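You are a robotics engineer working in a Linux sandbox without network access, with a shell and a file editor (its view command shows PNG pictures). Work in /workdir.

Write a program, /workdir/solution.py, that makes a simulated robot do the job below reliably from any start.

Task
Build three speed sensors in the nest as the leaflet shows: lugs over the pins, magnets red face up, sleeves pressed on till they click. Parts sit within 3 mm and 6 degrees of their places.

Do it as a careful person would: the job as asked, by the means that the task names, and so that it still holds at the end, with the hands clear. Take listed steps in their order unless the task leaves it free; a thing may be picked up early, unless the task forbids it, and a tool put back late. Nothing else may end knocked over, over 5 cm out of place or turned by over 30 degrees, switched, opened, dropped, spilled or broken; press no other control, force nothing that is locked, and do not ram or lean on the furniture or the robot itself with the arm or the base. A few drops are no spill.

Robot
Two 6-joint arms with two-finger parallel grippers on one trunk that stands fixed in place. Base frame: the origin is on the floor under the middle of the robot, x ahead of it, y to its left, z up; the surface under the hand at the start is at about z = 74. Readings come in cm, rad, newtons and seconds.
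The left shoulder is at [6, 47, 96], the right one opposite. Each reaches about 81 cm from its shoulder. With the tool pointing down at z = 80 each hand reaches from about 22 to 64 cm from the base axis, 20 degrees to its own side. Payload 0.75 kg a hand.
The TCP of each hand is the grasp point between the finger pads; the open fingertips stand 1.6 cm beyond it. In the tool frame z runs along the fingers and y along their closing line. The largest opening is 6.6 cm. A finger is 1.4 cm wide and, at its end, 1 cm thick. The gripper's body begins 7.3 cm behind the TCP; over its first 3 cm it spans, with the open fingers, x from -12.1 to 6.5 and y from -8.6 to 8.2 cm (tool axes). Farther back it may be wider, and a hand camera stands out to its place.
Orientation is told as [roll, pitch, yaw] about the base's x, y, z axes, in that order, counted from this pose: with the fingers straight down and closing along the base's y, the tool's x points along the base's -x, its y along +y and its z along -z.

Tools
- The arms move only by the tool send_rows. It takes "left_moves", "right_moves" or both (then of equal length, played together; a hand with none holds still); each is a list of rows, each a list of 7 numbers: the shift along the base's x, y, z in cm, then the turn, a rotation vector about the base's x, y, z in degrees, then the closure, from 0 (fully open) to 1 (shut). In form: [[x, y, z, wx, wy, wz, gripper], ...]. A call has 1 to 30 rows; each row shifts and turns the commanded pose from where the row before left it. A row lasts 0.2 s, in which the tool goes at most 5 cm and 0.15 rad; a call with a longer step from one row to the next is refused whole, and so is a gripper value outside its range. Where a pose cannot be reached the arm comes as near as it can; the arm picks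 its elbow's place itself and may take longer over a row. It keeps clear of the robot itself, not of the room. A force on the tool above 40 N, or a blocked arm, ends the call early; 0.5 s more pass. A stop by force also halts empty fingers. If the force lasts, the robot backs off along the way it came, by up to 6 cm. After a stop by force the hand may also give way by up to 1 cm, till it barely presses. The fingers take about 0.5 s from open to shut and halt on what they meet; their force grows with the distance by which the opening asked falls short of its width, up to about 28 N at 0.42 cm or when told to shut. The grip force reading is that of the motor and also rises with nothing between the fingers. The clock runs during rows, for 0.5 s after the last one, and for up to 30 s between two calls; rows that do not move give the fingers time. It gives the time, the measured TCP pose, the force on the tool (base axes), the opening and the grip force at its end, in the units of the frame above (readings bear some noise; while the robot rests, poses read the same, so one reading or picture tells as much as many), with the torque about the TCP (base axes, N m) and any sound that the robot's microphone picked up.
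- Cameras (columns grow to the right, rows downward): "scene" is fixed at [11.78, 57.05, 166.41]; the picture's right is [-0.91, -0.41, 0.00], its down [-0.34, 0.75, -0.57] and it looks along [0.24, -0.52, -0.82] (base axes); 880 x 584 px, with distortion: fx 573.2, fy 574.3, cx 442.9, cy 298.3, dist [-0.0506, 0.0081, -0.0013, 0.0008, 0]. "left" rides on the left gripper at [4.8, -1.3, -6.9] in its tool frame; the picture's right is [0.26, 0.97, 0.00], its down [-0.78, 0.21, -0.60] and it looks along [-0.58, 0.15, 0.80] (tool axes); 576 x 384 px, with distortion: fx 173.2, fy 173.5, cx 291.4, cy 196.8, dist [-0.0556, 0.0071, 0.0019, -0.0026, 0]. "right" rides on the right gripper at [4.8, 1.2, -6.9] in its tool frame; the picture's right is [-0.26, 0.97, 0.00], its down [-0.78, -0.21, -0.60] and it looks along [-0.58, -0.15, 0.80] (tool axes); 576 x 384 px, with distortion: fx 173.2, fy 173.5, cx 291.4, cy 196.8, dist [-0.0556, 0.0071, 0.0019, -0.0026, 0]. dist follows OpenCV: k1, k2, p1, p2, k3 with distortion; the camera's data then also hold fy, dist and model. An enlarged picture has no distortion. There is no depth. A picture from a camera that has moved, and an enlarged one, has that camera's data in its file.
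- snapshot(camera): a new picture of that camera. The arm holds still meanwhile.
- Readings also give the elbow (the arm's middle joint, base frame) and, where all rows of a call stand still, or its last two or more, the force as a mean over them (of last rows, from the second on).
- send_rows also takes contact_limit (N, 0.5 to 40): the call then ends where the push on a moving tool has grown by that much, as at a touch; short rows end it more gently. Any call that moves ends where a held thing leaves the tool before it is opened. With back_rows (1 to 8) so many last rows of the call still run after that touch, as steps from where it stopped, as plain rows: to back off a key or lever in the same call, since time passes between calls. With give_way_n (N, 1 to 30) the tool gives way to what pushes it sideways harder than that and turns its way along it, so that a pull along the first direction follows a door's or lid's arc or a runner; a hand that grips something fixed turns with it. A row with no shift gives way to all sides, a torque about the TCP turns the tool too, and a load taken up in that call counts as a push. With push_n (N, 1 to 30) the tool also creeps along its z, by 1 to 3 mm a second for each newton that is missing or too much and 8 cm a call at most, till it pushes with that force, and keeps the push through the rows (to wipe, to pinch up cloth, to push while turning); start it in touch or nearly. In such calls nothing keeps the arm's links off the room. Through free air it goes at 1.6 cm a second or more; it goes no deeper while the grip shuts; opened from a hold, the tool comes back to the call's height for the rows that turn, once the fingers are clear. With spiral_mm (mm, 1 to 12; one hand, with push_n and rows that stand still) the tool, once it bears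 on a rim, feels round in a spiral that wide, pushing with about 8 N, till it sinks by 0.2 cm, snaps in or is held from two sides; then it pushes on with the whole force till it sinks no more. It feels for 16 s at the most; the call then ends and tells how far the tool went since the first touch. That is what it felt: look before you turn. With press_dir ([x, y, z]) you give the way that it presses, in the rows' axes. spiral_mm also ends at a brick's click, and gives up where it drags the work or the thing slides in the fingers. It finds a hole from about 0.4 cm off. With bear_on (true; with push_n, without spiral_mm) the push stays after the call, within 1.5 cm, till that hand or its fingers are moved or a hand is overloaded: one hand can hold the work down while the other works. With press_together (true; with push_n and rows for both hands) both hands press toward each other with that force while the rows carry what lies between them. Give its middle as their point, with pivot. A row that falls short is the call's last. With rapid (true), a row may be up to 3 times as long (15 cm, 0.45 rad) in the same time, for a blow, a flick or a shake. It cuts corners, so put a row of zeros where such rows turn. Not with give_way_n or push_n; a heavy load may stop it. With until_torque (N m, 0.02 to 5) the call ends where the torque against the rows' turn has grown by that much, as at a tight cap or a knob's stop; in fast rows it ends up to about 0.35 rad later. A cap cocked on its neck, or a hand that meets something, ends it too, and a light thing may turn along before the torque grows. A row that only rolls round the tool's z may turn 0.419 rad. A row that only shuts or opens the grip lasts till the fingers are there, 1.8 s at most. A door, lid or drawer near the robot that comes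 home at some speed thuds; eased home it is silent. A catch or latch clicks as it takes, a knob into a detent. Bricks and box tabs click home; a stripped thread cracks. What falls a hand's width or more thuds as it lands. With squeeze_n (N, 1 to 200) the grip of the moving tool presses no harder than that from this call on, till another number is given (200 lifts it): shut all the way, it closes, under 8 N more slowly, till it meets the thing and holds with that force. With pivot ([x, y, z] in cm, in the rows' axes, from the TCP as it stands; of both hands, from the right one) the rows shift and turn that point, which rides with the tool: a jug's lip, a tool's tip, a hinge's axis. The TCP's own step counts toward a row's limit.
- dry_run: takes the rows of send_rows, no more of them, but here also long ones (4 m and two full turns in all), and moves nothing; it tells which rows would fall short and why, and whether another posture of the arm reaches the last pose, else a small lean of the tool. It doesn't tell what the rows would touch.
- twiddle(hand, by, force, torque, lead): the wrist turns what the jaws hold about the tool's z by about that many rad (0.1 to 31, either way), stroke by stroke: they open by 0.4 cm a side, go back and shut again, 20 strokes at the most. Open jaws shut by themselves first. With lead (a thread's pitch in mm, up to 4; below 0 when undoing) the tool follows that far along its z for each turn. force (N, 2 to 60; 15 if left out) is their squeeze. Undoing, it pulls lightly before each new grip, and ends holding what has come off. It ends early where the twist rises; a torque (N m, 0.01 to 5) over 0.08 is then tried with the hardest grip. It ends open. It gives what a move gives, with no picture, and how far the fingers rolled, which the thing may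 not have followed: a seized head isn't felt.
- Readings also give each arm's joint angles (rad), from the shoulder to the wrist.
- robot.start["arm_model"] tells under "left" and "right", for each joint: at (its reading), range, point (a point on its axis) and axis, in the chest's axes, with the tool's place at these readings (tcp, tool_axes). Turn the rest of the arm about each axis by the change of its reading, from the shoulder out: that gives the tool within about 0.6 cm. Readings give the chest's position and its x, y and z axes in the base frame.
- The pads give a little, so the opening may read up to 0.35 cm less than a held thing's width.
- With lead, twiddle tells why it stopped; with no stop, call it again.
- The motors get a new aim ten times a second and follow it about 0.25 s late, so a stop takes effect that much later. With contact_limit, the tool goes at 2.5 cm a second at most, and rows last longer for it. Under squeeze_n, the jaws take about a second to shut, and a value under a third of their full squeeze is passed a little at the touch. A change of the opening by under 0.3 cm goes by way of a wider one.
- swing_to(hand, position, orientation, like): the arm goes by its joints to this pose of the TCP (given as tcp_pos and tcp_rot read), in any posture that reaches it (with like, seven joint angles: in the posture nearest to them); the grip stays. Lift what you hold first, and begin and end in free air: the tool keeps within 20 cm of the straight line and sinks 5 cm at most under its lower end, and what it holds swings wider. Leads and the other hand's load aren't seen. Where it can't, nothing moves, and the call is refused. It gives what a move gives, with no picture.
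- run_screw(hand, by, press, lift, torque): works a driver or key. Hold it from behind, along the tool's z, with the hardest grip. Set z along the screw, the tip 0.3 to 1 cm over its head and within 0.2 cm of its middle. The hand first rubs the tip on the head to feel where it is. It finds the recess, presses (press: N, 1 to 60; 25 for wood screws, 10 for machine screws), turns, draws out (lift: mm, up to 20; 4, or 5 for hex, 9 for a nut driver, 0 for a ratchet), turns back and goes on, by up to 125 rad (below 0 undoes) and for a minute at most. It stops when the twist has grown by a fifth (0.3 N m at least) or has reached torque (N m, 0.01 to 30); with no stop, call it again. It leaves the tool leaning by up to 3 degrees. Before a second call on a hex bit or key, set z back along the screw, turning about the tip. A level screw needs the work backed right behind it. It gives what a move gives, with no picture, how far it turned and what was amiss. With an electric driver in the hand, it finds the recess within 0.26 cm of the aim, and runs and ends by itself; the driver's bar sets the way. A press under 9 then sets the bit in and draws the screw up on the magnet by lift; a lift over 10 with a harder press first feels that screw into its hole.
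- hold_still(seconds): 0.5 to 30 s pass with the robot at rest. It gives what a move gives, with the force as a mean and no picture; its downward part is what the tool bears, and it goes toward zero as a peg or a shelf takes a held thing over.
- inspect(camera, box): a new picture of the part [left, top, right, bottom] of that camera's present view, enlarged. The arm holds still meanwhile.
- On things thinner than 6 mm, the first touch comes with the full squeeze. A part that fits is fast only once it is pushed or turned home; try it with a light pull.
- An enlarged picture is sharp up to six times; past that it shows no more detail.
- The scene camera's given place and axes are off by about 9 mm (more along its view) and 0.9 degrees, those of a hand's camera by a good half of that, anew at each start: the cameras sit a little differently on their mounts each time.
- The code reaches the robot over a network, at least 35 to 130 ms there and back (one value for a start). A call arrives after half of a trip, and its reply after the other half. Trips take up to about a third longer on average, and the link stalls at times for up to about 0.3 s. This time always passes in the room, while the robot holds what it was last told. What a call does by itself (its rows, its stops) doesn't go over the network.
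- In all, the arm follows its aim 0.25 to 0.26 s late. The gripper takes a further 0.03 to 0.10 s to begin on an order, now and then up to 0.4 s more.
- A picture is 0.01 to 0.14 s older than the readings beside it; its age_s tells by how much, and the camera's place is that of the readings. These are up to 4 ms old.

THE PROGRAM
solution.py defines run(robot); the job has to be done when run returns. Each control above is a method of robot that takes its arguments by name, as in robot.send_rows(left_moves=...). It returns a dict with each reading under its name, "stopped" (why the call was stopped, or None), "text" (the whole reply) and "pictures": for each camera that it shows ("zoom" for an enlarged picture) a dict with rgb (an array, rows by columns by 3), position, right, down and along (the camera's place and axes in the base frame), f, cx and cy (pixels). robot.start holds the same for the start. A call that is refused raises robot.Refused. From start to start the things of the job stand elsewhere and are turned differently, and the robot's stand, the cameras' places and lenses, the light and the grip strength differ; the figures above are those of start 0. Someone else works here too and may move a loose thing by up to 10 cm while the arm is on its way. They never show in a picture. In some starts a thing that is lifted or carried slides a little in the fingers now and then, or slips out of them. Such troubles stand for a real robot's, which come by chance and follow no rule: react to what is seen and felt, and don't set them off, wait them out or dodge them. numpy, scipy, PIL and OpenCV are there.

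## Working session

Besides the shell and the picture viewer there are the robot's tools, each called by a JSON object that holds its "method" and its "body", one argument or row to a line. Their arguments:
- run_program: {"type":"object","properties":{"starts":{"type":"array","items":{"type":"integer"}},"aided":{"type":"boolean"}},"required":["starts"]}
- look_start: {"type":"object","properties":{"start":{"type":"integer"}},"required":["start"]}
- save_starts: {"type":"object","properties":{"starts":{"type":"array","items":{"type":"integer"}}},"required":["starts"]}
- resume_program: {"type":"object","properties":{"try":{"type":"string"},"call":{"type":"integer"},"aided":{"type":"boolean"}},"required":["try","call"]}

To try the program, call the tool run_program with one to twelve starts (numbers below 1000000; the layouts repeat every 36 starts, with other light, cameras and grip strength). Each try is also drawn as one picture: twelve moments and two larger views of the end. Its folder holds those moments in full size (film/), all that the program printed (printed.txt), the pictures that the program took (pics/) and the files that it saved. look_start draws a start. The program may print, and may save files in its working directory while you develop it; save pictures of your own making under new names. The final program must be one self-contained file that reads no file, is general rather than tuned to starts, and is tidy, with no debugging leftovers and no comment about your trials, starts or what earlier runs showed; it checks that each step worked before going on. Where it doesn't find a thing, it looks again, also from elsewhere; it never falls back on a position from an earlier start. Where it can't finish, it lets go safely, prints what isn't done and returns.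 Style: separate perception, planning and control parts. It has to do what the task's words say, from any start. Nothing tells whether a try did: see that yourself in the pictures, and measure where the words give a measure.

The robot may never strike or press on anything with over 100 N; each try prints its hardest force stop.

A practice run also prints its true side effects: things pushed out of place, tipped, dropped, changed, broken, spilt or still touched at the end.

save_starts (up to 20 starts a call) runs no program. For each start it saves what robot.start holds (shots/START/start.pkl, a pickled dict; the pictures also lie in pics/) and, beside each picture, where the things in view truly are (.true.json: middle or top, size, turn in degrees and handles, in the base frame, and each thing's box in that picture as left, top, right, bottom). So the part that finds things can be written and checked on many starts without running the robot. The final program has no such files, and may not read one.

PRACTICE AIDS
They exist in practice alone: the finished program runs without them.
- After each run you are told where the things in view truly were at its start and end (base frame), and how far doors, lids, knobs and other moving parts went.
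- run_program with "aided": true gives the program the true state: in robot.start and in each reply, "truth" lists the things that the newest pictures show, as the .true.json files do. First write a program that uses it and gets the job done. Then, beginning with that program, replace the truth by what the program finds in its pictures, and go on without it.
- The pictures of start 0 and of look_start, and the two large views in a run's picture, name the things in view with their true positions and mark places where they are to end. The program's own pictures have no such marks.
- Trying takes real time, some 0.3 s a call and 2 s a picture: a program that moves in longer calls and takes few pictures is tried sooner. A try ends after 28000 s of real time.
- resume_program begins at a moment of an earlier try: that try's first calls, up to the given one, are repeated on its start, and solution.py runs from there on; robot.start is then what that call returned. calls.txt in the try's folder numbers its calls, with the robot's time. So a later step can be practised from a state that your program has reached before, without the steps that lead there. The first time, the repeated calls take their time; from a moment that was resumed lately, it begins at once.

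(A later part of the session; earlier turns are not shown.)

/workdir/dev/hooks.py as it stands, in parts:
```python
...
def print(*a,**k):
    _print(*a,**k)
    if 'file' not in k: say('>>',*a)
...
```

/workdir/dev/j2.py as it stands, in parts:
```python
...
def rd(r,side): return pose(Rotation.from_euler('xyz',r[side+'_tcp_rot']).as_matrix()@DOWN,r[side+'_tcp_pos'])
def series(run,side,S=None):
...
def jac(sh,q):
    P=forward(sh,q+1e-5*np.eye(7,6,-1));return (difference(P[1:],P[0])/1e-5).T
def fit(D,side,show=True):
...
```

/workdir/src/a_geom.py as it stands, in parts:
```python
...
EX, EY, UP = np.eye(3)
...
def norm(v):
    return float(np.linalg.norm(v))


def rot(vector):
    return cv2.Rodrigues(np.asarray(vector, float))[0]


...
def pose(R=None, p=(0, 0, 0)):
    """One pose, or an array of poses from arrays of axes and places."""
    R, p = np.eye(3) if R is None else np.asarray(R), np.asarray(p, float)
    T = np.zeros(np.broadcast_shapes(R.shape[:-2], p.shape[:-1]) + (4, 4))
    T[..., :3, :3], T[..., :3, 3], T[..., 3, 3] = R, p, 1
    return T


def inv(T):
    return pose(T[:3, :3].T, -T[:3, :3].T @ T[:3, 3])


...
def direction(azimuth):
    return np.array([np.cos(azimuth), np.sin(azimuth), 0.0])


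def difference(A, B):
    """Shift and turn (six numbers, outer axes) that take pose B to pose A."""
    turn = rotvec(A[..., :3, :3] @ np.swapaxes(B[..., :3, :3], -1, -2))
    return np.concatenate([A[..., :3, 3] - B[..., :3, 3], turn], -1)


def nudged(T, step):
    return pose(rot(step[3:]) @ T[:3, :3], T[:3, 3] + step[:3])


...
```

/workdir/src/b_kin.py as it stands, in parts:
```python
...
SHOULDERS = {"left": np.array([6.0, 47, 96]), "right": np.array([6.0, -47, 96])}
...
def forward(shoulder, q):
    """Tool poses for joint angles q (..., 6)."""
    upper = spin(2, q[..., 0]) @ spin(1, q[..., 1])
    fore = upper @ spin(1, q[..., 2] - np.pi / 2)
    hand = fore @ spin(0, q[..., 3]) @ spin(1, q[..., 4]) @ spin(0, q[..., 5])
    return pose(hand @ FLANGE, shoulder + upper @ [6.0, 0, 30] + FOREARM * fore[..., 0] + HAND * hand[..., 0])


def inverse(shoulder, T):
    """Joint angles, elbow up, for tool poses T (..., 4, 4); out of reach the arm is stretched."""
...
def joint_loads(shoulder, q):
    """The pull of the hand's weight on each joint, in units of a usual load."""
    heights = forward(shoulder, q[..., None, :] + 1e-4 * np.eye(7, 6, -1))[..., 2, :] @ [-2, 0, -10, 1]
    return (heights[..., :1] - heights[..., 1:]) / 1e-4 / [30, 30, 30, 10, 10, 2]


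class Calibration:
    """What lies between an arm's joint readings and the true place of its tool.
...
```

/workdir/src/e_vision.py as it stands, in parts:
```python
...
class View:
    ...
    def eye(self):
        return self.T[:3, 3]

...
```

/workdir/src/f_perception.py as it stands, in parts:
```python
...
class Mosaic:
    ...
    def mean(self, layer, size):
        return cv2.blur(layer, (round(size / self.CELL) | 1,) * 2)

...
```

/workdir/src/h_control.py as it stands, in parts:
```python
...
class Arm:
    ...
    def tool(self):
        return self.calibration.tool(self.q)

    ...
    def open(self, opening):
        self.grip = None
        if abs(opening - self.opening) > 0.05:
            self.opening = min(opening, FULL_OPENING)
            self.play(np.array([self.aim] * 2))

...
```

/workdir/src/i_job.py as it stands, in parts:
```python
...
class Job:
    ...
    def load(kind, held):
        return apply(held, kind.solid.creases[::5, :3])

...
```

```bash
cd /workdir && cat > dev/j3.py <<'E'
exec(open('/workdir/dev/j2.py').read().split("if __name__")[0])
side='right';sh=SHOULDERS[side];D=series('016_start0',side);x,R,ok=fit(D,side)
K=np.array([43,265,227,10,37,10.4])
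for d in D[30:75]:
    C=d['C'][-1];aim=inverse(sh,pose(C[:3,:3]@rot(x[3:6]),C[:3,3]+x[:3]));a0=inverse(sh,pose(d['C'][0][:3,:3]@rot(x[3:6]),d['C'][0][:3,3]+x[:3]))
    e=d['q']-aim;t=d['tau']/K
    print(d['n'],len(d['C'])-1,'daim',((aim-a0)*1e3)[[1,2,4]].round().astype(int),'dq',((d['q']-d['q0'])*1e3)[[1,2,4]].round().astype(int),'q-aim',(e*1e3)[[1,2,4]].round().astype(int),'tau/K',(t*1e3)[[1,2,4]].round().astype(int),'diff',((e-t)*1e3).round().astype(int),((e+t)*1e3)[[1,2,4]].round().astype(int))
E
python3 dev/j3.py
```

```text
right 378 delta [-0.11 -0.08  0.82] [-15.7 -15.8  -2.2] sag [  0.   13.8   7.4  12.8   8.7 -10. ] dead [ 4.  15.8  7.9  6.   2.3  2.8] dl [-0.2  6.4  1.5  5.  -0.6 -0.4]
   n [11 52 70 21 69 29] res [2.435 4.829 4.782 2.937 5.605 3.644] [1.59  4.459 5.498 4.078 5.012 5.121]
32 2 daim [  0   9 -10] dq [  4   6 -10] q-aim [11 -6  4] tau/K [-11 -13 -30] diff [ -2  23   7 -18  34   2] [  0 -19 -26]
33 2 daim [  0  10 -10] dq [ -1  18 -14] q-aim [10  2  0] tau/K [ -9 -12 -35] diff [14 19 14  5 35  0] [  1 -10 -35]
34 2 daim [ 4  2 -7] dq [ 1  0 -4] q-aim [7 0 2] tau/K [-10 -12 -29] diff [ -7  17  12 -27  32   0] [ -4 -12 -27]
35 2 daim [ 3  5 -8] dq [ 3  2 -7] q-aim [ 7 -3  3] tau/K [-11 -12 -23] diff [ -5  18   9 -27  26   1] [ -4 -15 -19]
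36 2 daim [ 1  8 -9] dq [  2  10 -12] q-aim [ 8 -1  1] tau/K [-8 -6 -5] diff [ 9 16  5 10  6  2] [ 0 -7 -4]
37 2 daim [ 2  6 -8] dq [ 2  5 -4] q-aim [ 7 -2  5] tau/K [-10 -12 -26] diff [ -5  18  10 -18  31   2] [ -3 -13 -21]
38 2 daim [ 4  2 -6] dq [ 3  5 -8] q-aim [6 1 4] tau/K [-10 -11 -23] diff [ -8  16  12 -17  27   4] [ -4 -10 -19]
39 2 daim [ 4  2 -6] dq [ 9 -1 -3] q-aim [11 -2  8] tau/K [-4  3 33] diff [ -6  15  -4  -7 -26   3] [ 6  1 41]
40 2 daim [ 3  5 -8] dq [ 1  1 -8] q-aim [ 9 -6  8] tau/K [-11 -12 -24] diff [ -8  20   6 -21  32   4] [ -1 -17 -17]
41 2 daim [ 3  5 -8] dq [ 5  3 -8] q-aim [11 -8  8] tau/K [-8 -7 -5] diff [ 8 19 -1  3 13  2] [  2 -14   3]
42 9 daim [ -84 -164  199] dq [ -44 -139  186] q-aim [51 18 -5] tau/K [15 11  9] diff [  0  36   6  16 -15   3] [65 29  4]
43 5 daim [ 52  65 -67] dq [ 12  37 -54] q-aim [ 11 -11   8] tau/K [-12 -11 -20] diff [  0  22   1 -20  28   3] [ -1 -22 -13]
44 2 daim [ -2  18 -16] dq [  1  24 -17] q-aim [13 -5  7] tau/K [-12 -15 -37] diff [11 26 10  0 44  3] [  1 -19 -31]
45 2 daim [  3   9 -12] dq [  0  12 -17] q-aim [10 -1  2] tau/K [-11 -12 -28] diff [ 5 21 11 -7 30  4] [  0 -14 -26]
46 2 daim [  2  11 -13] dq [ 1  8 -9] q-aim [ 9 -4  6] tau/K [-10 -11 -26] diff [ -9  18   7 -27  32  -1] [ -1 -15 -19]
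47 2 daim [  3   9 -12] dq [  3   7 -12] q-aim [ 9 -6  7] tau/K [-11 -10 -18] diff [ -4  20   4 -22  25   6] [ -2 -17 -11]
48 2 daim [  2  11 -13] dq [  3  13 -16] q-aim [10 -5  4] tau/K [-11 -11 -21] diff [10 20  6  2 25  7] [ -1 -16 -17]
49 2 daim [  3  10 -13] dq [  2  12 -13] q-aim [ 9 -3  4] tau/K [-12 -10 -13] diff [  3  21   7 -10  17   8] [ -3 -13  -9]
50 2 daim [  4   7 -12] dq [ 5  2 -7] q-aim [10 -9  9] tau/K [-11 -12 -24] diff [ 5 21  3 -4 33  6] [ -2 -20 -15]
51 2 daim [  4   9 -12] dq [  3  11 -14] q-aim [ 9 -6  8] tau/K [-12 -11 -20] diff [  1  20   5 -16  27   6] [ -3 -18 -12]
52 2 daim [  4   7 -12] dq [  4  11 -16] q-aim [ 9 -3  4] tau/K [-11 -11 -21] diff [ 3 20  9 -4 24  6] [ -2 -14 -17]
53 2 daim [  4   7 -12] dq [ 4  2 -6] q-aim [ 9 -8  9] tau/K [-14 -13 -20] diff [  5  23   5 -12  29   7] [ -5 -21 -12]
54 2 daim [  4   7 -12] dq [  2  15 -16] q-aim [7 0 4] tau/K [-11 -12 -23] diff [  1  18  12 -15  27   3] [ -4 -11 -19]
55 9 daim [ -88 -164  203] dq [ -43 -153  198] q-aim [52 12 -1] tau/K [15 12 14] diff [ -7  38   0 -13 -15   6] [67 24 13]
56 13 daim [-290  532 -375] dq [-301  527 -376] q-aim [41  7 -2] tau/K [  -3  -25 -102] diff [  2  44  32 -21 101  -2] [  39  -18 -104]
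57 6 daim [ 85  50 -87] dq [ 50  41 -80] q-aim [ 7 -3  5] tau/K [-9 -8 -9] diff [-14  16   5 -25  14  -2] [ -2 -12  -4]
58 2 daim [  2   8 -10] dq [ 4  0 -4] q-aim [  9 -11  10] tau/K [-11 -12 -18] diff [ 0 20  1 -2 28 -1] [ -1 -22  -7]
59 2 daim [  1   9 -10] dq [ -1  16 -16] q-aim [ 7 -4  5] tau/K [-11 -13 -23] diff [ 3 18  8  2 28  1] [ -3 -17 -18]
60 2 daim [ 4  4 -8] dq [  2   8 -10] q-aim [5 0 3] tau/K [-11 -13 -20] diff [ -3  17  12 -12  23  -1] [ -6 -13 -17]
61 2 daim [ 5  1 -7] dq [ 7  1 -4] q-aim [ 7 -1  6] tau/K [-6 -3 10] diff [-3 13  2  1 -4 -3] [ 1 -3 17]
62 2 daim [ 6  1 -7] dq [  4   1 -11] q-aim [ 5 -1  2] tau/K [ -9 -10 -13] diff [ 0 15  9  0 15  5] [ -4 -10 -12]
63 2 daim [ 3  6 -9] dq [ 6  0 -4] q-aim [ 9 -7  7] tau/K [-10 -10 -16] diff [ -4  19   4 -10  22   2] [ -1 -17  -9]
64 2 daim [ 3  7 -9] dq [  1   9 -10] q-aim [ 7 -4  5] tau/K [ -9  -9 -10] diff [ 2 17  5  1 15  2] [ -2 -13  -4]
65 2 daim [ 5  3 -8] dq [ 5  3 -8] q-aim [ 8 -4  5] tau/K [-10 -12 -24] diff [-11  17   9 -18  29   3] [ -2 -16 -19]
66 2 daim [ 4  3 -8] dq [ 3  4 -9] q-aim [ 6 -3  4] tau/K [ -9 -10 -15] diff [14 15  6 21 20  3] [ -3 -13 -11]
67 2 daim [ 4  4 -8] dq [ 4  4 -9] q-aim [ 6 -3  3] tau/K [-10 -11 -18] diff [ 0 16  9 -3 21  3] [ -4 -14 -16]
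68 2 daim [ 4  3 -8] dq [ 6  0 -5] q-aim [ 7 -6  5] tau/K [-8 -8 -8] diff [ 8 16  2  6 13 -3] [ -1 -14  -3]
69 9 daim [-127 -116  187] dq [-86 -99 180] q-aim [48 11 -2] tau/K [14 11  6] diff [ 1 34  0  7 -8  2] [62 22  5]
70 5 daim [ 65  53 -66] dq [ 23  41 -62] q-aim [ 6 -1  2] tau/K [ -9 -11 -17] diff [  9  15   9 -14  20   7] [ -4 -12 -15]
71 2 daim [  5   7 -13] dq [  2   9 -13] q-aim [3 0 2] tau/K [-10 -11 -16] diff [ -4  13  11 -27  18   6] [ -8 -11 -14]
72 2 daim [  5   7 -12] dq [  8   4 -11] q-aim [ 5 -2  3] tau/K [-10 -11 -17] diff [18 15  9  6 20  7] [ -5 -13 -14]
73 2 daim [  5   8 -13] dq [  6   8 -12] q-aim [ 6 -2  4] tau/K [-6 -4  3] diff [  0  12   3 -16   1   7] [-1 -6  7]
74 2 daim [  6   6 -12] dq [  6   5 -13] q-aim [ 5 -3  3] tau/K [-10 -12 -22] diff [ 7 15  9 -1 25 10] [ -5 -15 -19]
75 2 daim [  5   7 -13] dq [  6   7 -11] q-aim [ 6 -3  5] tau/K [ -9 -10 -17] diff [12 15  7  7 21 11] [ -3 -13 -12]
76 2 daim [  6   6 -12] dq [  7   2 -11] q-aim [ 7 -7  6] tau/K [-11 -12 -17] diff [ 6 18  5 -3 22  9] [ -4 -19 -11]
```

```bash
cd /workdir && cat > dev/j4.py <<'E'
exec(open('/workdir/dev/j2.py').read().split("if __name__")[0])
side='right';sh=SHOULDERS[side]
for run in ('016_start0','015_start0','014_start0'):
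    D=series(run,side);print(run,len(D),np.unique([len(d['C'])-1 for d in D],return_counts=True))
D=series('016_start0',side);x,R,ok=fit(D,side)
true=lambda C:pose(C[...,:3,:3]@rot(x[3:6]),C[...,:3,3]+x[:3])
def sim(D,sub,tol,rtol,lam,w=1.):
    sol=inverse(sh,true(D[0]['C'][0]));out=[]
    for d in D:
        C=true(d['C'])
        for a,b in zip(C,C[1:]):
            st=difference(b,a)
            for k in range(1,sub+1):
                T=nudged(a,st*k/sub)
                for it in range(30):
                    e=difference(T,forward(sh,sol))
                    if norm(e[:3])<tol and norm(e[3:])<rtol: break
                    W=np.r_[[.01]*3,[w]*3];J=jac(sh,sol)*W[:,None];sol=sol+J.T@np.linalg.solve(J@J.T+lam**2*np.eye(6),e*W)
        out.append(sol)
    return np.array(out)
D=D[:200];q=np.array([d['q'] for d in D]);n=np.array([len(d['C'])-1 for d in D])
m=(n[1:]==2)&(n[:-1]==2)
for sub,tol,rtol,lam in[(1,.001,1e-4,.001),(1,.1,.01,.01),(1,.15,.01,.01),(1,.2,.02,.01),(1,.3,.02,.01),(2,.1,.01,.01),(2,.2,.02,.01),(1,.1,.01,.05),(1,.2,.02,.05),(2,.2,.02,.05)]:
    A=sim(D,sub,tol,rtol,lam);e=np.diff(q-A,axis=0)[m];print(sub,tol,rtol,lam,(e.std(0)*1e3).round(2))
E
python3 dev/j4.py
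```

```text
016_start0 378 (array([ 2,  5,  6,  7,  8,  9, 10, 12, 13, 14, 15, 20, 24, 29]), array([308,  15,  13,   1,   2,  27,   2,   2,   2,   1,   2,   1,   1,   1]))
015_start0 294 (array([ 1,  5,  6,  7,  8,  9, 10, 11, 12, 13, 14, 15, 20, 24, 29]), array([154,   2,  27,  72,  26,   1,   2,   1,   2,   1,   1,   2,   1,   1,   1]))Traceback (most recent call last):
  File "/workdir/dev/j4.py", line 4, in <module>
    D=series(run,side);print(run,len(D),np.unique([len(d['C'])-1 for d in D],return_counts=True))
  File "<string>", line 5, in series
FileNotFoundError: [Errno 2] No such file or directory: '/workdir/runs/014_start0/log.pkl'
```

```bash
cd /workdir && sed -i "s/,'015_start0','014_start0'//;s/for run in ('016_start0'):/for run in ():/" dev/j4.py && python3 dev/j4.py; cat > dev/j5.py <<'E'
exec(open('/workdir/dev/j2.py').read().split("if __name__")[0])
side='right';sh=SHOULDERS[side]
D=series('015_start0',side)
for d in D[20:60]:
    dc=difference(d['C'][-1],d['C'][0]);dt=difference(d['T'],forward(sh,d['q0']));o=direction(d['q'][0]);B=np.array([o,np.cross(UP,o),UP]).T
    print(d['n'],len(d['C'])-1,'cmd',(dc[:3]@B*10).round(1),(dc[3:]@B*1e3).round(),'got',(dt[:3]@B*10).round(1),(dt[3:]@B*1e3).round(),'dq',((d['q']-d['q0'])*1e3).round(),d['r']['clock'])
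E
python3 dev/j5.py
```

```text
right 378 delta [-0.11 -0.08  0.82] [-15.7 -15.8  -2.2] sag [  0.   13.8   7.4  12.8   8.7 -10. ] dead [ 4.  15.8  7.9  6.   2.3  2.8] dl [-0.2  6.4  1.5  5.  -0.6 -0.4]
   n [11 52 70 21 69 29] res [2.435 4.829 4.782 2.937 5.605 3.644] [1.59  4.459 5.498 4.078 5.012 5.121]
1 0.001 0.0001 0.001 [0.75 1.74 3.08 1.42 2.56 1.8 ]
1 0.1 0.01 0.01 [0.75 1.79 3.1  1.49 2.8  1.84]
1 0.15 0.01 0.01 [0.75 1.91 3.25 1.63 3.12 2.03]
1 0.2 0.02 0.01 [1.45 1.83 3.26 1.49 3.12 2.12]
1 0.3 0.02 0.01 [2.74 1.74 3.04 1.56 2.56 3.19]
2 0.1 0.01 0.01 [0.75 1.79 3.1  1.49 2.79 1.83]
2 0.2 0.02 0.01 [1.3  1.9  3.11 1.48 2.87 1.99]
1 0.1 0.01 0.05 [0.76 1.75 3.18 1.44 2.9  1.83]
1 0.2 0.02 0.05 [1.36 1.86 3.39 1.69 3.28 2.36]
2 0.2 0.02 0.05 [1.28 1.86 3.46 1.57 3.35 2.21]
22 8 cmd [ 4.   2.  75.9] [ -2. -50.  -3.] got [-0.8  0.5 53.5] [-3.  2. -2.] dq [   3. -101.  -65.  103.  149. -128.] 34.1
23 24 cmd [106.2  67.  -16.1] [-177.  447. 1777.] got [107.9  69.1  -1.3] [-115.  420. 1781.] dq [  -18.   562.  -997.   554.   729. -2130.] 39.6
24 6 cmd [ -1.1   0.4 -34.7] [3. 9. 3.] got [  1.5  -0.5 -29.1] [-1. -2. -0.] dq [ -1.  22.  57.   1. -81.  -8.] 41.4
25 7 cmd [ -0.7   4.5 -20.5] [ 4.  4. 11.] got [ -1.2   2.3 -22.1] [ 8.  8. 12.] dq [  1.  22.  34.  10. -46. -18.] 43.5
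26 7 cmd [ 0.  -0.7  1. ] [-2. -2. -4.] got [-0.1 -2.2  1.7] [-5. -7. -6.] dq [-2. -8. 10. -5. -8.  4.] 45.5
27 7 cmd [ 0.1  0.8 -0.2] [2. 2. 0.] got [ 0.4  1.8 -0.6] [ 1. -1. -4.] dq [ 3.  1.  0.  0. -3.  7.] 47.5
28 7 cmd [-0.2 -0.5  0.2] [1. 3. 3.] got [ 0.   0.1 -0.3] [4. 4. 6.] dq [-1.  4. -7.  4.  7. -7.] 49.5
29 7 cmd [-0.2 -0.6  0.4] [-1.  1. -1.] got [-1.3 -1.7  1. ] [-2.  1.  0.] dq [-2. -6.  8. -2. -1. -2.] 51.5
30 1 cmd [ 0. -0. -3.] [-0.  0. -0.] got [ 0.5  0.7 -1.8] [-1. -2.  2.] dq [ 1.  2.  2. -1. -6. -1.] 52.4
31 1 cmd [ 0. -0. -3.] [-0.  0. -0.] got [ 0.6 -0.  -3.1] [1. 2. 0.] dq [-0.  7. -3.  1. -3. -1.] 53.2
32 1 cmd [ 0. -0. -3.] [-0.  0. -0.] got [ 0.   0.3 -2.6] [ 1. -3. -0.] dq [  0.   1.   8.   1. -11.  -1.] 54.0
33 8 cmd [ 2.3 -0.5 88. ] [ -5. -50.  -6.] got [-0.8 -0.9 57.8] [-6.  9. -1.] dq [   0.  -37. -128.  -10.  172.   21.] 56.2
34 6 cmd [ -1.5   0.8 -55.7] [ 9. 46.  3.] got [  1.3   1.5 -26.8] [ 5. -6. -5.] dq [  1.  14.  65.   6. -86.  -3.] 58.0
35 1 cmd [-0.2 -0.4 -3. ] [-0. -0. -0.] got [-0.2  0.2 -2.8] [-0. -0.  2.] dq [ 0.  1.  7.  0. -8. -3.] 58.8
36 1 cmd [-0.1 -0.5 -3. ] [-0. -0. -0.] got [ 0.6 -0.1 -3.1] [ 0. -0.  0.] dq [-0.  5.  1.  0. -6. -1.] 59.7
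37 1 cmd [-0.5 -0.4 -3. ] [-0. -0. -0.] got [-0.8  0.1 -3.4] [ 1. -0.  2.] dq [ -0.  -1.  14.   1. -13.  -4.] 60.5
38 1 cmd [-0.  -0.5 -3. ] [-0. -0. -0.] got [ 0.1  0.1 -3.1] [ 0. -0.  0.] dq [ 0.  3.  5.  0. -8. -1.] 61.3
39 1 cmd [-0.1 -0.5 -3. ] [-0. -0. -0.] got [-0.4 -0.1 -2.6] [0. 0. 1.] dq [-0.  0.  8.  0. -8. -2.] 62.1
40 1 cmd [ 0.2 -0.4 -3. ] [-0. -0. -0.] got [-0.4 -0.1 -3.2] [0. 1. 0.] dq [-0.  2.  8.  1. -8. -1.] 63.1
41 1 cmd [ 0.5 -0.4 -3. ] [-0. -0. -0.] got [-0.3  0.  -4.3] [-0.  4.  0.] dq [ 0.  7.  2. -0. -4. -1.] 64.0
42 1 cmd [ 0.7 -0.4 -3. ] [-0. -0. -0.] got [ 1.4 -0.7 -1.4] [-0. -3.  2.] dq [-1.  5. -5. -0. -3. -3.] 64.8
43 8 cmd [ 1.4  1.4 79.3] [ -5. -50.  -3.] got [-0.6 -0.5 49.5] [ 3.  1. -2.] dq [  -2.  -36. -101.   -0.  137.   14.] 67.0
44 13 cmd [-40.6 -73.2  -8.4] [ 108.  -51. -903.] got [-37.5 -71.    1.5] [  64.  -70. -905.] dq [-116. -289.  508.  -26. -369.  768.] 70.2
45 6 cmd [ -2.3   1.3 -53. ] [ 6. 47.  7.] got [ -2.3   1.5 -33.1] [7. 8. 2.] dq [  0.  36.  56.  13. -83. -13.] 72.0
46 7 cmd [  0.2   2.6 -18.5] [-3. -3.  6.] got [ -0.5  -0.6 -18.1] [-2. -1. -3.] dq [ -0.  22.  28.   0. -51.  -1.] 74.0
47 7 cmd [ 0.5 -0.3  0.1] [-1. -2.  3.] got [ 1.2 -0.3 -0.9] [ 1. -4.  7.] dq [ -1.   3.  -2.   3.  -5. -10.] 76.1
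48 7 cmd [-0.3 -0.1  0.8] [-2.  1. -2.] got [-0.3 -0.2  1. ] [-7.  1. -4.] dq [  3.  -2.  -1. -10.   4.  12.] 78.1
49 7 cmd [-0.1  0.   0.1] [ 3. -0.  1.] got [-0.   0.6  0.9] [ 5. -0.  5.] dq [ -1.  -1.  -1.   8.   3. -10.] 80.1
50 7 cmd [-0.1 -0.4 -0.6] [-1. -0. -3.] got [ 0.5 -1.7  0.3] [-2. -4. -9.] dq [-2. -2.  2. -4. -6.  8.] 82.1
51 1 cmd [ 0. -0. -3.] [-0.  0. -0.] got [-0.1 -0.1 -3.4] [-0. -0. -2.] dq [ 0.  5.  5.  0. -9.  1.] 83.0
52 1 cmd [ 0. -0. -3.] [-0.  0. -0.] got [-0.9  0.2 -2.9] [2. 1. 0.] dq [-0.  2.  7.  3. -8. -3.] 83.8
53 1 cmd [ 0. -0. -3.] [-0.  0. -0.] got [-0.1  0.1 -2.8] [-0.  0.  0.] dq [ 0.  4.  4.  0. -8. -1.] 84.6
54 8 cmd [ 2.7 -0.  85.4] [ -2. -48.  -0.] got [-1.5  1.  59.1] [-1.  9.  8.] dq [  2. -74. -89.  -9. 172.  12.] 86.8
55 6 cmd [ -1.9  -0.6 -54. ] [ 4. 46.  1.] got [  2.    1.1 -27.7] [  3. -13.  10.] dq [  0.  31.  48.  10. -91. -21.] 88.6
56 1 cmd [-0.  -0.8 -3. ] [-0. -0. -0.] got [-0.2 -0.6 -3.5] [-3.  1. -3.] dq [-0.  4.  5. -3. -9.  4.] 89.5
57 1 cmd [ 0.1 -0.4 -3. ] [-0. -0. -0.] got [-0.1 -0.  -2.7] [-1.  2. -2.] dq [ 0.  4.  3. -1. -5.  3.] 90.3
58 1 cmd [ 0.2 -0.4 -3. ] [-0. -0. -0.] got [ 0.8 -0.2 -2.5] [-0. -4. -0.] dq [ -0.   3.   4.   0. -12.  -1.] 91.1
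59 1 cmd [-0.3 -0.2 -3. ] [-0. -0. -0.] got [-0.3 -0.7 -2.5] [-0.  0.  0.] dq [-2.  3.  5.  1. -7. -2.] 91.9
60 1 cmd [-0.2  0.2 -3. ] [-0.  0. -0.] got [-0.6 -0.  -3.7] [-0. -0.  0.] dq [ -0.   3.   8.   1. -11.  -1.] 92.7
61 1 cmd [ 0.2  0.2 -3. ] [-0.  0. -0.] got [ 0.6 -0.1 -2.6] [ 0.  0. -1.] dq [-0.  5.  0.  0. -6.  0.] 93.5
```

```bash
cd /workdir && cat > dev/j6.py <<'E'
exec(open('/workdir/dev/j2.py').read().split("if __name__")[0])
V,F,S=pickle.load(open('runs/017_start0/log.pkl','rb'));st=pickle.load(open('runs/013_start0/state348.pkl','rb'))
byn={n:r for n,kw,r in S};E=[]
for v in V:
    r=byn.get(v['call']-1)
    if r is None: continue
    A=st['arms'][v['side']=='right'];c=Calibration(SHOULDERS[v['side']]);c.__dict__.update(A['calibration'])
    E.append(difference(c.tool(inverse(SHOULDERS[v['side']],rd(r,v['side']))),v['T']@inv(v['mount'])))
E=np.array(E)*[10,10,10,1e3,1e3,1e3];print(len(E),E.mean(0),E.std(0),1.48*np.median(np.abs(E),0))
for n,kw,r in S[7:14]:
    print(n,r['left_joint angles'],inverse(SHOULDERS['left'],rd(r,'left')),r['left_tcp_pos'],r['left_tcp_rot'],r['left_elbow'],r['right_tcp_pos'])
E
python3 dev/j6.py
```

```text
50 [ 0.254 -0.085  0.025 -0.041 -0.354  1.02 ] [0.503 0.539 0.212 1.042 0.991 0.747] [0.279 0.403 0.191 0.801 1.253 1.579]
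358 [1.114, 0.911, 0.0, 1.1, -0.019, 1.15, 0.082] [-1.114  0.908  1.101  0.019  1.15  -0.082] [30.19, -1.43, 76.98] [0.019, 0.017, -1.04] [18.15, 22.5, 109.56] [31.03, -46.79, 105.1]
359 [1.114, 0.916, 0.0, 1.1, -0.019, 1.14, 0.082] [-1.114  0.913  1.102  0.019  1.138 -0.082] [30.22, -1.54, 76.67] [0.018, 0.011, -1.04] [18.41, 22.42, 109.76] [31.03, -46.79, 105.1]
360 [1.114, 0.922, 0.0, 1.101, -0.019, 1.127, 0.082] [-1.114  0.918  1.105  0.018  1.124 -0.082] [30.28, -1.61, 76.33] [0.017, 0.005, -1.04] [18.19, 22.39, 109.42] [31.03, -46.79, 105.1]
361 [1.114, 0.922, 0.0, 1.108, -0.019, 1.121, 0.082] [-1.114  0.92   1.109  0.018  1.121 -0.082] [30.23, -1.53, 76.12] [0.017, 0.007, -1.04] [18.19, 22.39, 109.42] [31.03, -46.79, 105.1]
362 [1.114, 0.925, 0.0, 1.115, -0.019, 1.108, 0.082] [-1.114  0.923  1.118  0.019  1.107 -0.082] [30.2, -1.46, 75.74] [0.017, 0.005, -1.04] [18.25, 22.4, 109.27] [31.03, -46.79, 105.1]
363 [1.11, 0.913, 0.0, 1.073, -0.01, 1.189, 0.072] [-1.11   0.91   1.074  0.008  1.19  -0.071] [30.25, -1.46, 77.62] [0.01, 0.032, -1.042] [18.1, 22.53, 109.29] [31.03, -46.79, 105.1]
364 [1.11, 0.911, 0.0, 1.072, -0.01, 1.189, 0.072] [-1.11   0.909  1.074  0.009  1.189 -0.073] [30.27, -1.49, 77.67] [0.01, 0.03, -1.04] [18.1, 22.53, 109.29] [31.03, -46.79, 105.1]
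```

```bash
cd /workdir && cat > dev/j7.py <<'E'
exec(open('/workdir/dev/j2.py').read().split("if __name__")[0])
def series2(run,side):
    L=pickle.load(open(f'/workdir/runs/{run}/log.pkl','rb'));sh=SHOULDERS[side];cmd=L[0][1][side];q0=inverse(sh,cmd);out=[]
    for k,c,r in L[1:]:
        if k!='move': continue
        if r['stopped']: break
        st=difference(c[side],cmd)
        if norm(st)<1e-3: continue
        n=max(int(norm(st[:3])/4),int(norm(st[3:])/.12),4)+1
        C=np.array([nudged(cmd,st*s) for s in np.linspace(0,1,n+1)]);cmd=c[side];T=rd(r,side);q=inverse(sh,T)
        out.append(dict(C=C,q=q,q0=q0,T=T));q0=q
    return out
def fit2(D,side):
    sh=SHOULDERS[side];C=np.array([d['C'][-1] for d in D]);q=np.array([d['q'] for d in D]);L=joint_loads(sh,q)
    A=[inverse(sh,d['C']) for d in D];last=np.array([a[-1]-a[-3] for a in A]);dq=q-np.array([d['q0'] for d in D])
    ok=(np.abs(dq)>.03)&(np.sign(last)==np.sign(dq))&(np.abs(last)>.01)&(np.abs(q-np.array([a[-1] for a in A])).max(1)<.2)[:,None];s=np.sign(dq)
    d0=np.array([3.3,6,4,3,4,3])/1e3;d1=np.array([0,9,4,1,1,0])/1e3;sag=np.array([0,15,6,10,7,5])/1e3
    def res(x):
        aim=inverse(sh,pose(C[:,:3,:3]@rot(x[3:6]),C[:,:3,3]+x[:3]))
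        return q-aim-x[6:12]*sag*L+s*x[12:18]*(d0+d1*np.abs(L))
    x=least_squares(lambda x:np.r_[res(x)[ok]/.004,x[:3]/3,x[3:6]/.05,(x[6:12]-1)/.3,(x[12:]-1)/1],np.r_[np.zeros(6),np.ones(12)],loss='soft_l1').x
    R=res(x);print(side[0],len(D),'delta',x[:3].round(2),(x[3:6]*1e3).round(),'sag',x[7:12].round(1),'dead',x[12:18].round(2),'res',(np.array([1.48*np.median(np.abs(R[ok[:,j],j])) for j in range(6)])*1e3).round(1))
for run in sorted(glob.glob('runs/011*')):
    for side in SHOULDERS:
        D=series2(run[5:],side)
        if len(D)>15: print(run[5:],end=' ');fit2(D,side)
fit2(series('013_start0','left'),'left');fit2(series('016_start0','right'),'right')
for s in range(0,20,2):
    st=pickle.load(open(f'shots/{s}/start.pkl','rb'));print(s,st['left_tcp_rot'],st['right_tcp_rot'],st['left_tcp_pos'],st['right_tcp_pos'])
E
python3 dev/j7.py
```

```text
011_start10 l 37 delta [ 0.06 -0.06  0.22] [ 21. -15.  -1.] sag [0.9 1.1 0.9 0.8 1. ] dead [0.85 0.86 0.83 0.97 0.85 1.28] res [2.5 3.9 4.2 3.  5.8 3. ]
011_start10 r 70 delta [ 0.1   0.02 -0.16] [-12. -15.   0.] sag [1.  1.  0.5 0.6 1. ] dead [0.85 0.96 1.06 1.03 1.09 1.29] res [2.7 3.2 4.  3.  3.8 4.2]
011_start14 l 48 delta [-0.12  0.14  0.1 ] [ 21. -12.   0.] sag [0.9 1.3 1.  0.7 1. ] dead [0.8  0.97 1.26 0.91 0.74 1.73] res [2.2 3.1 7.2 2.8 4.6 3.6]
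011_start14 r 67 delta [ 0.11  0.04 -0.25] [ -8. -18.   0.] sag [1.  1.  0.5 0.9 1. ] dead [0.7  0.95 1.26 0.96 1.06 1.25] res [1.3 2.5 3.7 2.3 3.  3.5]
011_start18 l 59 delta [ 0.06 -0.03 -0.06] [ 15. -15.  -1.] sag [1.  1.1 0.8 0.9 1. ] dead [0.92 0.98 0.86 1.05 1.   1.37] res [2.6 4.1 8.5 3.3 4.8 3.2]
011_start18 r 54 delta [-0.03 -0.05 -0.2 ] [-16. -12.  -1.] sag [1.  0.9 1.  1.  1. ] dead [1.1  0.99 1.42 1.01 0.98 1.58] res [2.9 4.3 5.3 3.9 5.  4.3]
011_start19 l 57 delta [-0.02  0.09  0.14] [ 21. -12.  -0.] sag [0.9 1.4 0.8 0.9 1. ] dead [1.   1.03 1.15 0.79 0.67 0.81] res [2.  3.3 6.1 3.2 4.5 4. ]
011_start19 r 62 delta [ 0.08  0.02 -0.22] [-10. -19.  -1.] sag [1.  1.1 1.  1.  1. ] dead [0.85 0.97 1.17 0.76 1.15 1.81] res [2.  2.6 2.6 2.6 3.8 2.8]
011_start4 l 48 delta [-0.06  0.08  0.27] [ 20. -17.   0.] sag [1.1 0.8 1.  1.  1. ] dead [1.07 0.98 1.01 1.07 0.87 1.55] res [1.9 3.3 4.2 2.2 5.  3.7]
011_start4 r 58 delta [-0.05 -0.03 -0.24] [-10. -18.  -0.] sag [1.  1.  0.8 0.6 1. ] dead [0.91 0.98 1.22 0.94 1.14 1.28] res [1.8 2.4 4.1 3.  2.7 4.2]
011_start7 l 57 delta [ 0.02 -0.02  0.  ] [ 18. -15.  -1.] sag [0.9 1.1 0.9 0.9 1. ] dead [0.79 1.   1.19 0.86 1.21 1.39] res [2.6 4.1 5.1 2.1 4.9 4.6]
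011_start7 r 56 delta [-0.05  0.08 -0.15] [-18. -13.  -0.] sag [1.  1.  0.8 0.7 1. ] dead [0.9  1.05 1.15 1.11 1.08 1.33] res [1.9 3.5 5.3 3.4 5.2 5.1]Traceback (most recent call last):
  File "/workdir/dev/j7.py", line 27, in <module>
    fit2(series('013_start0','left'),'left');fit2(series('016_start0','right'),'right')
    ~~~~^^^^^^^^^^^^^^^^^^^^^^^^^^^^^^^^^^^^
  File "/workdir/dev/j7.py", line 15, in fit2
    A=[inverse(sh,d['C']) for d in D];last=np.array([a[-1]-a[-3] for a in A]);dq=q-np.array([d['q0'] for d in D])
                                                           ~^^^^
IndexError: index -3 is out of bounds for axis 0 with size 2
```

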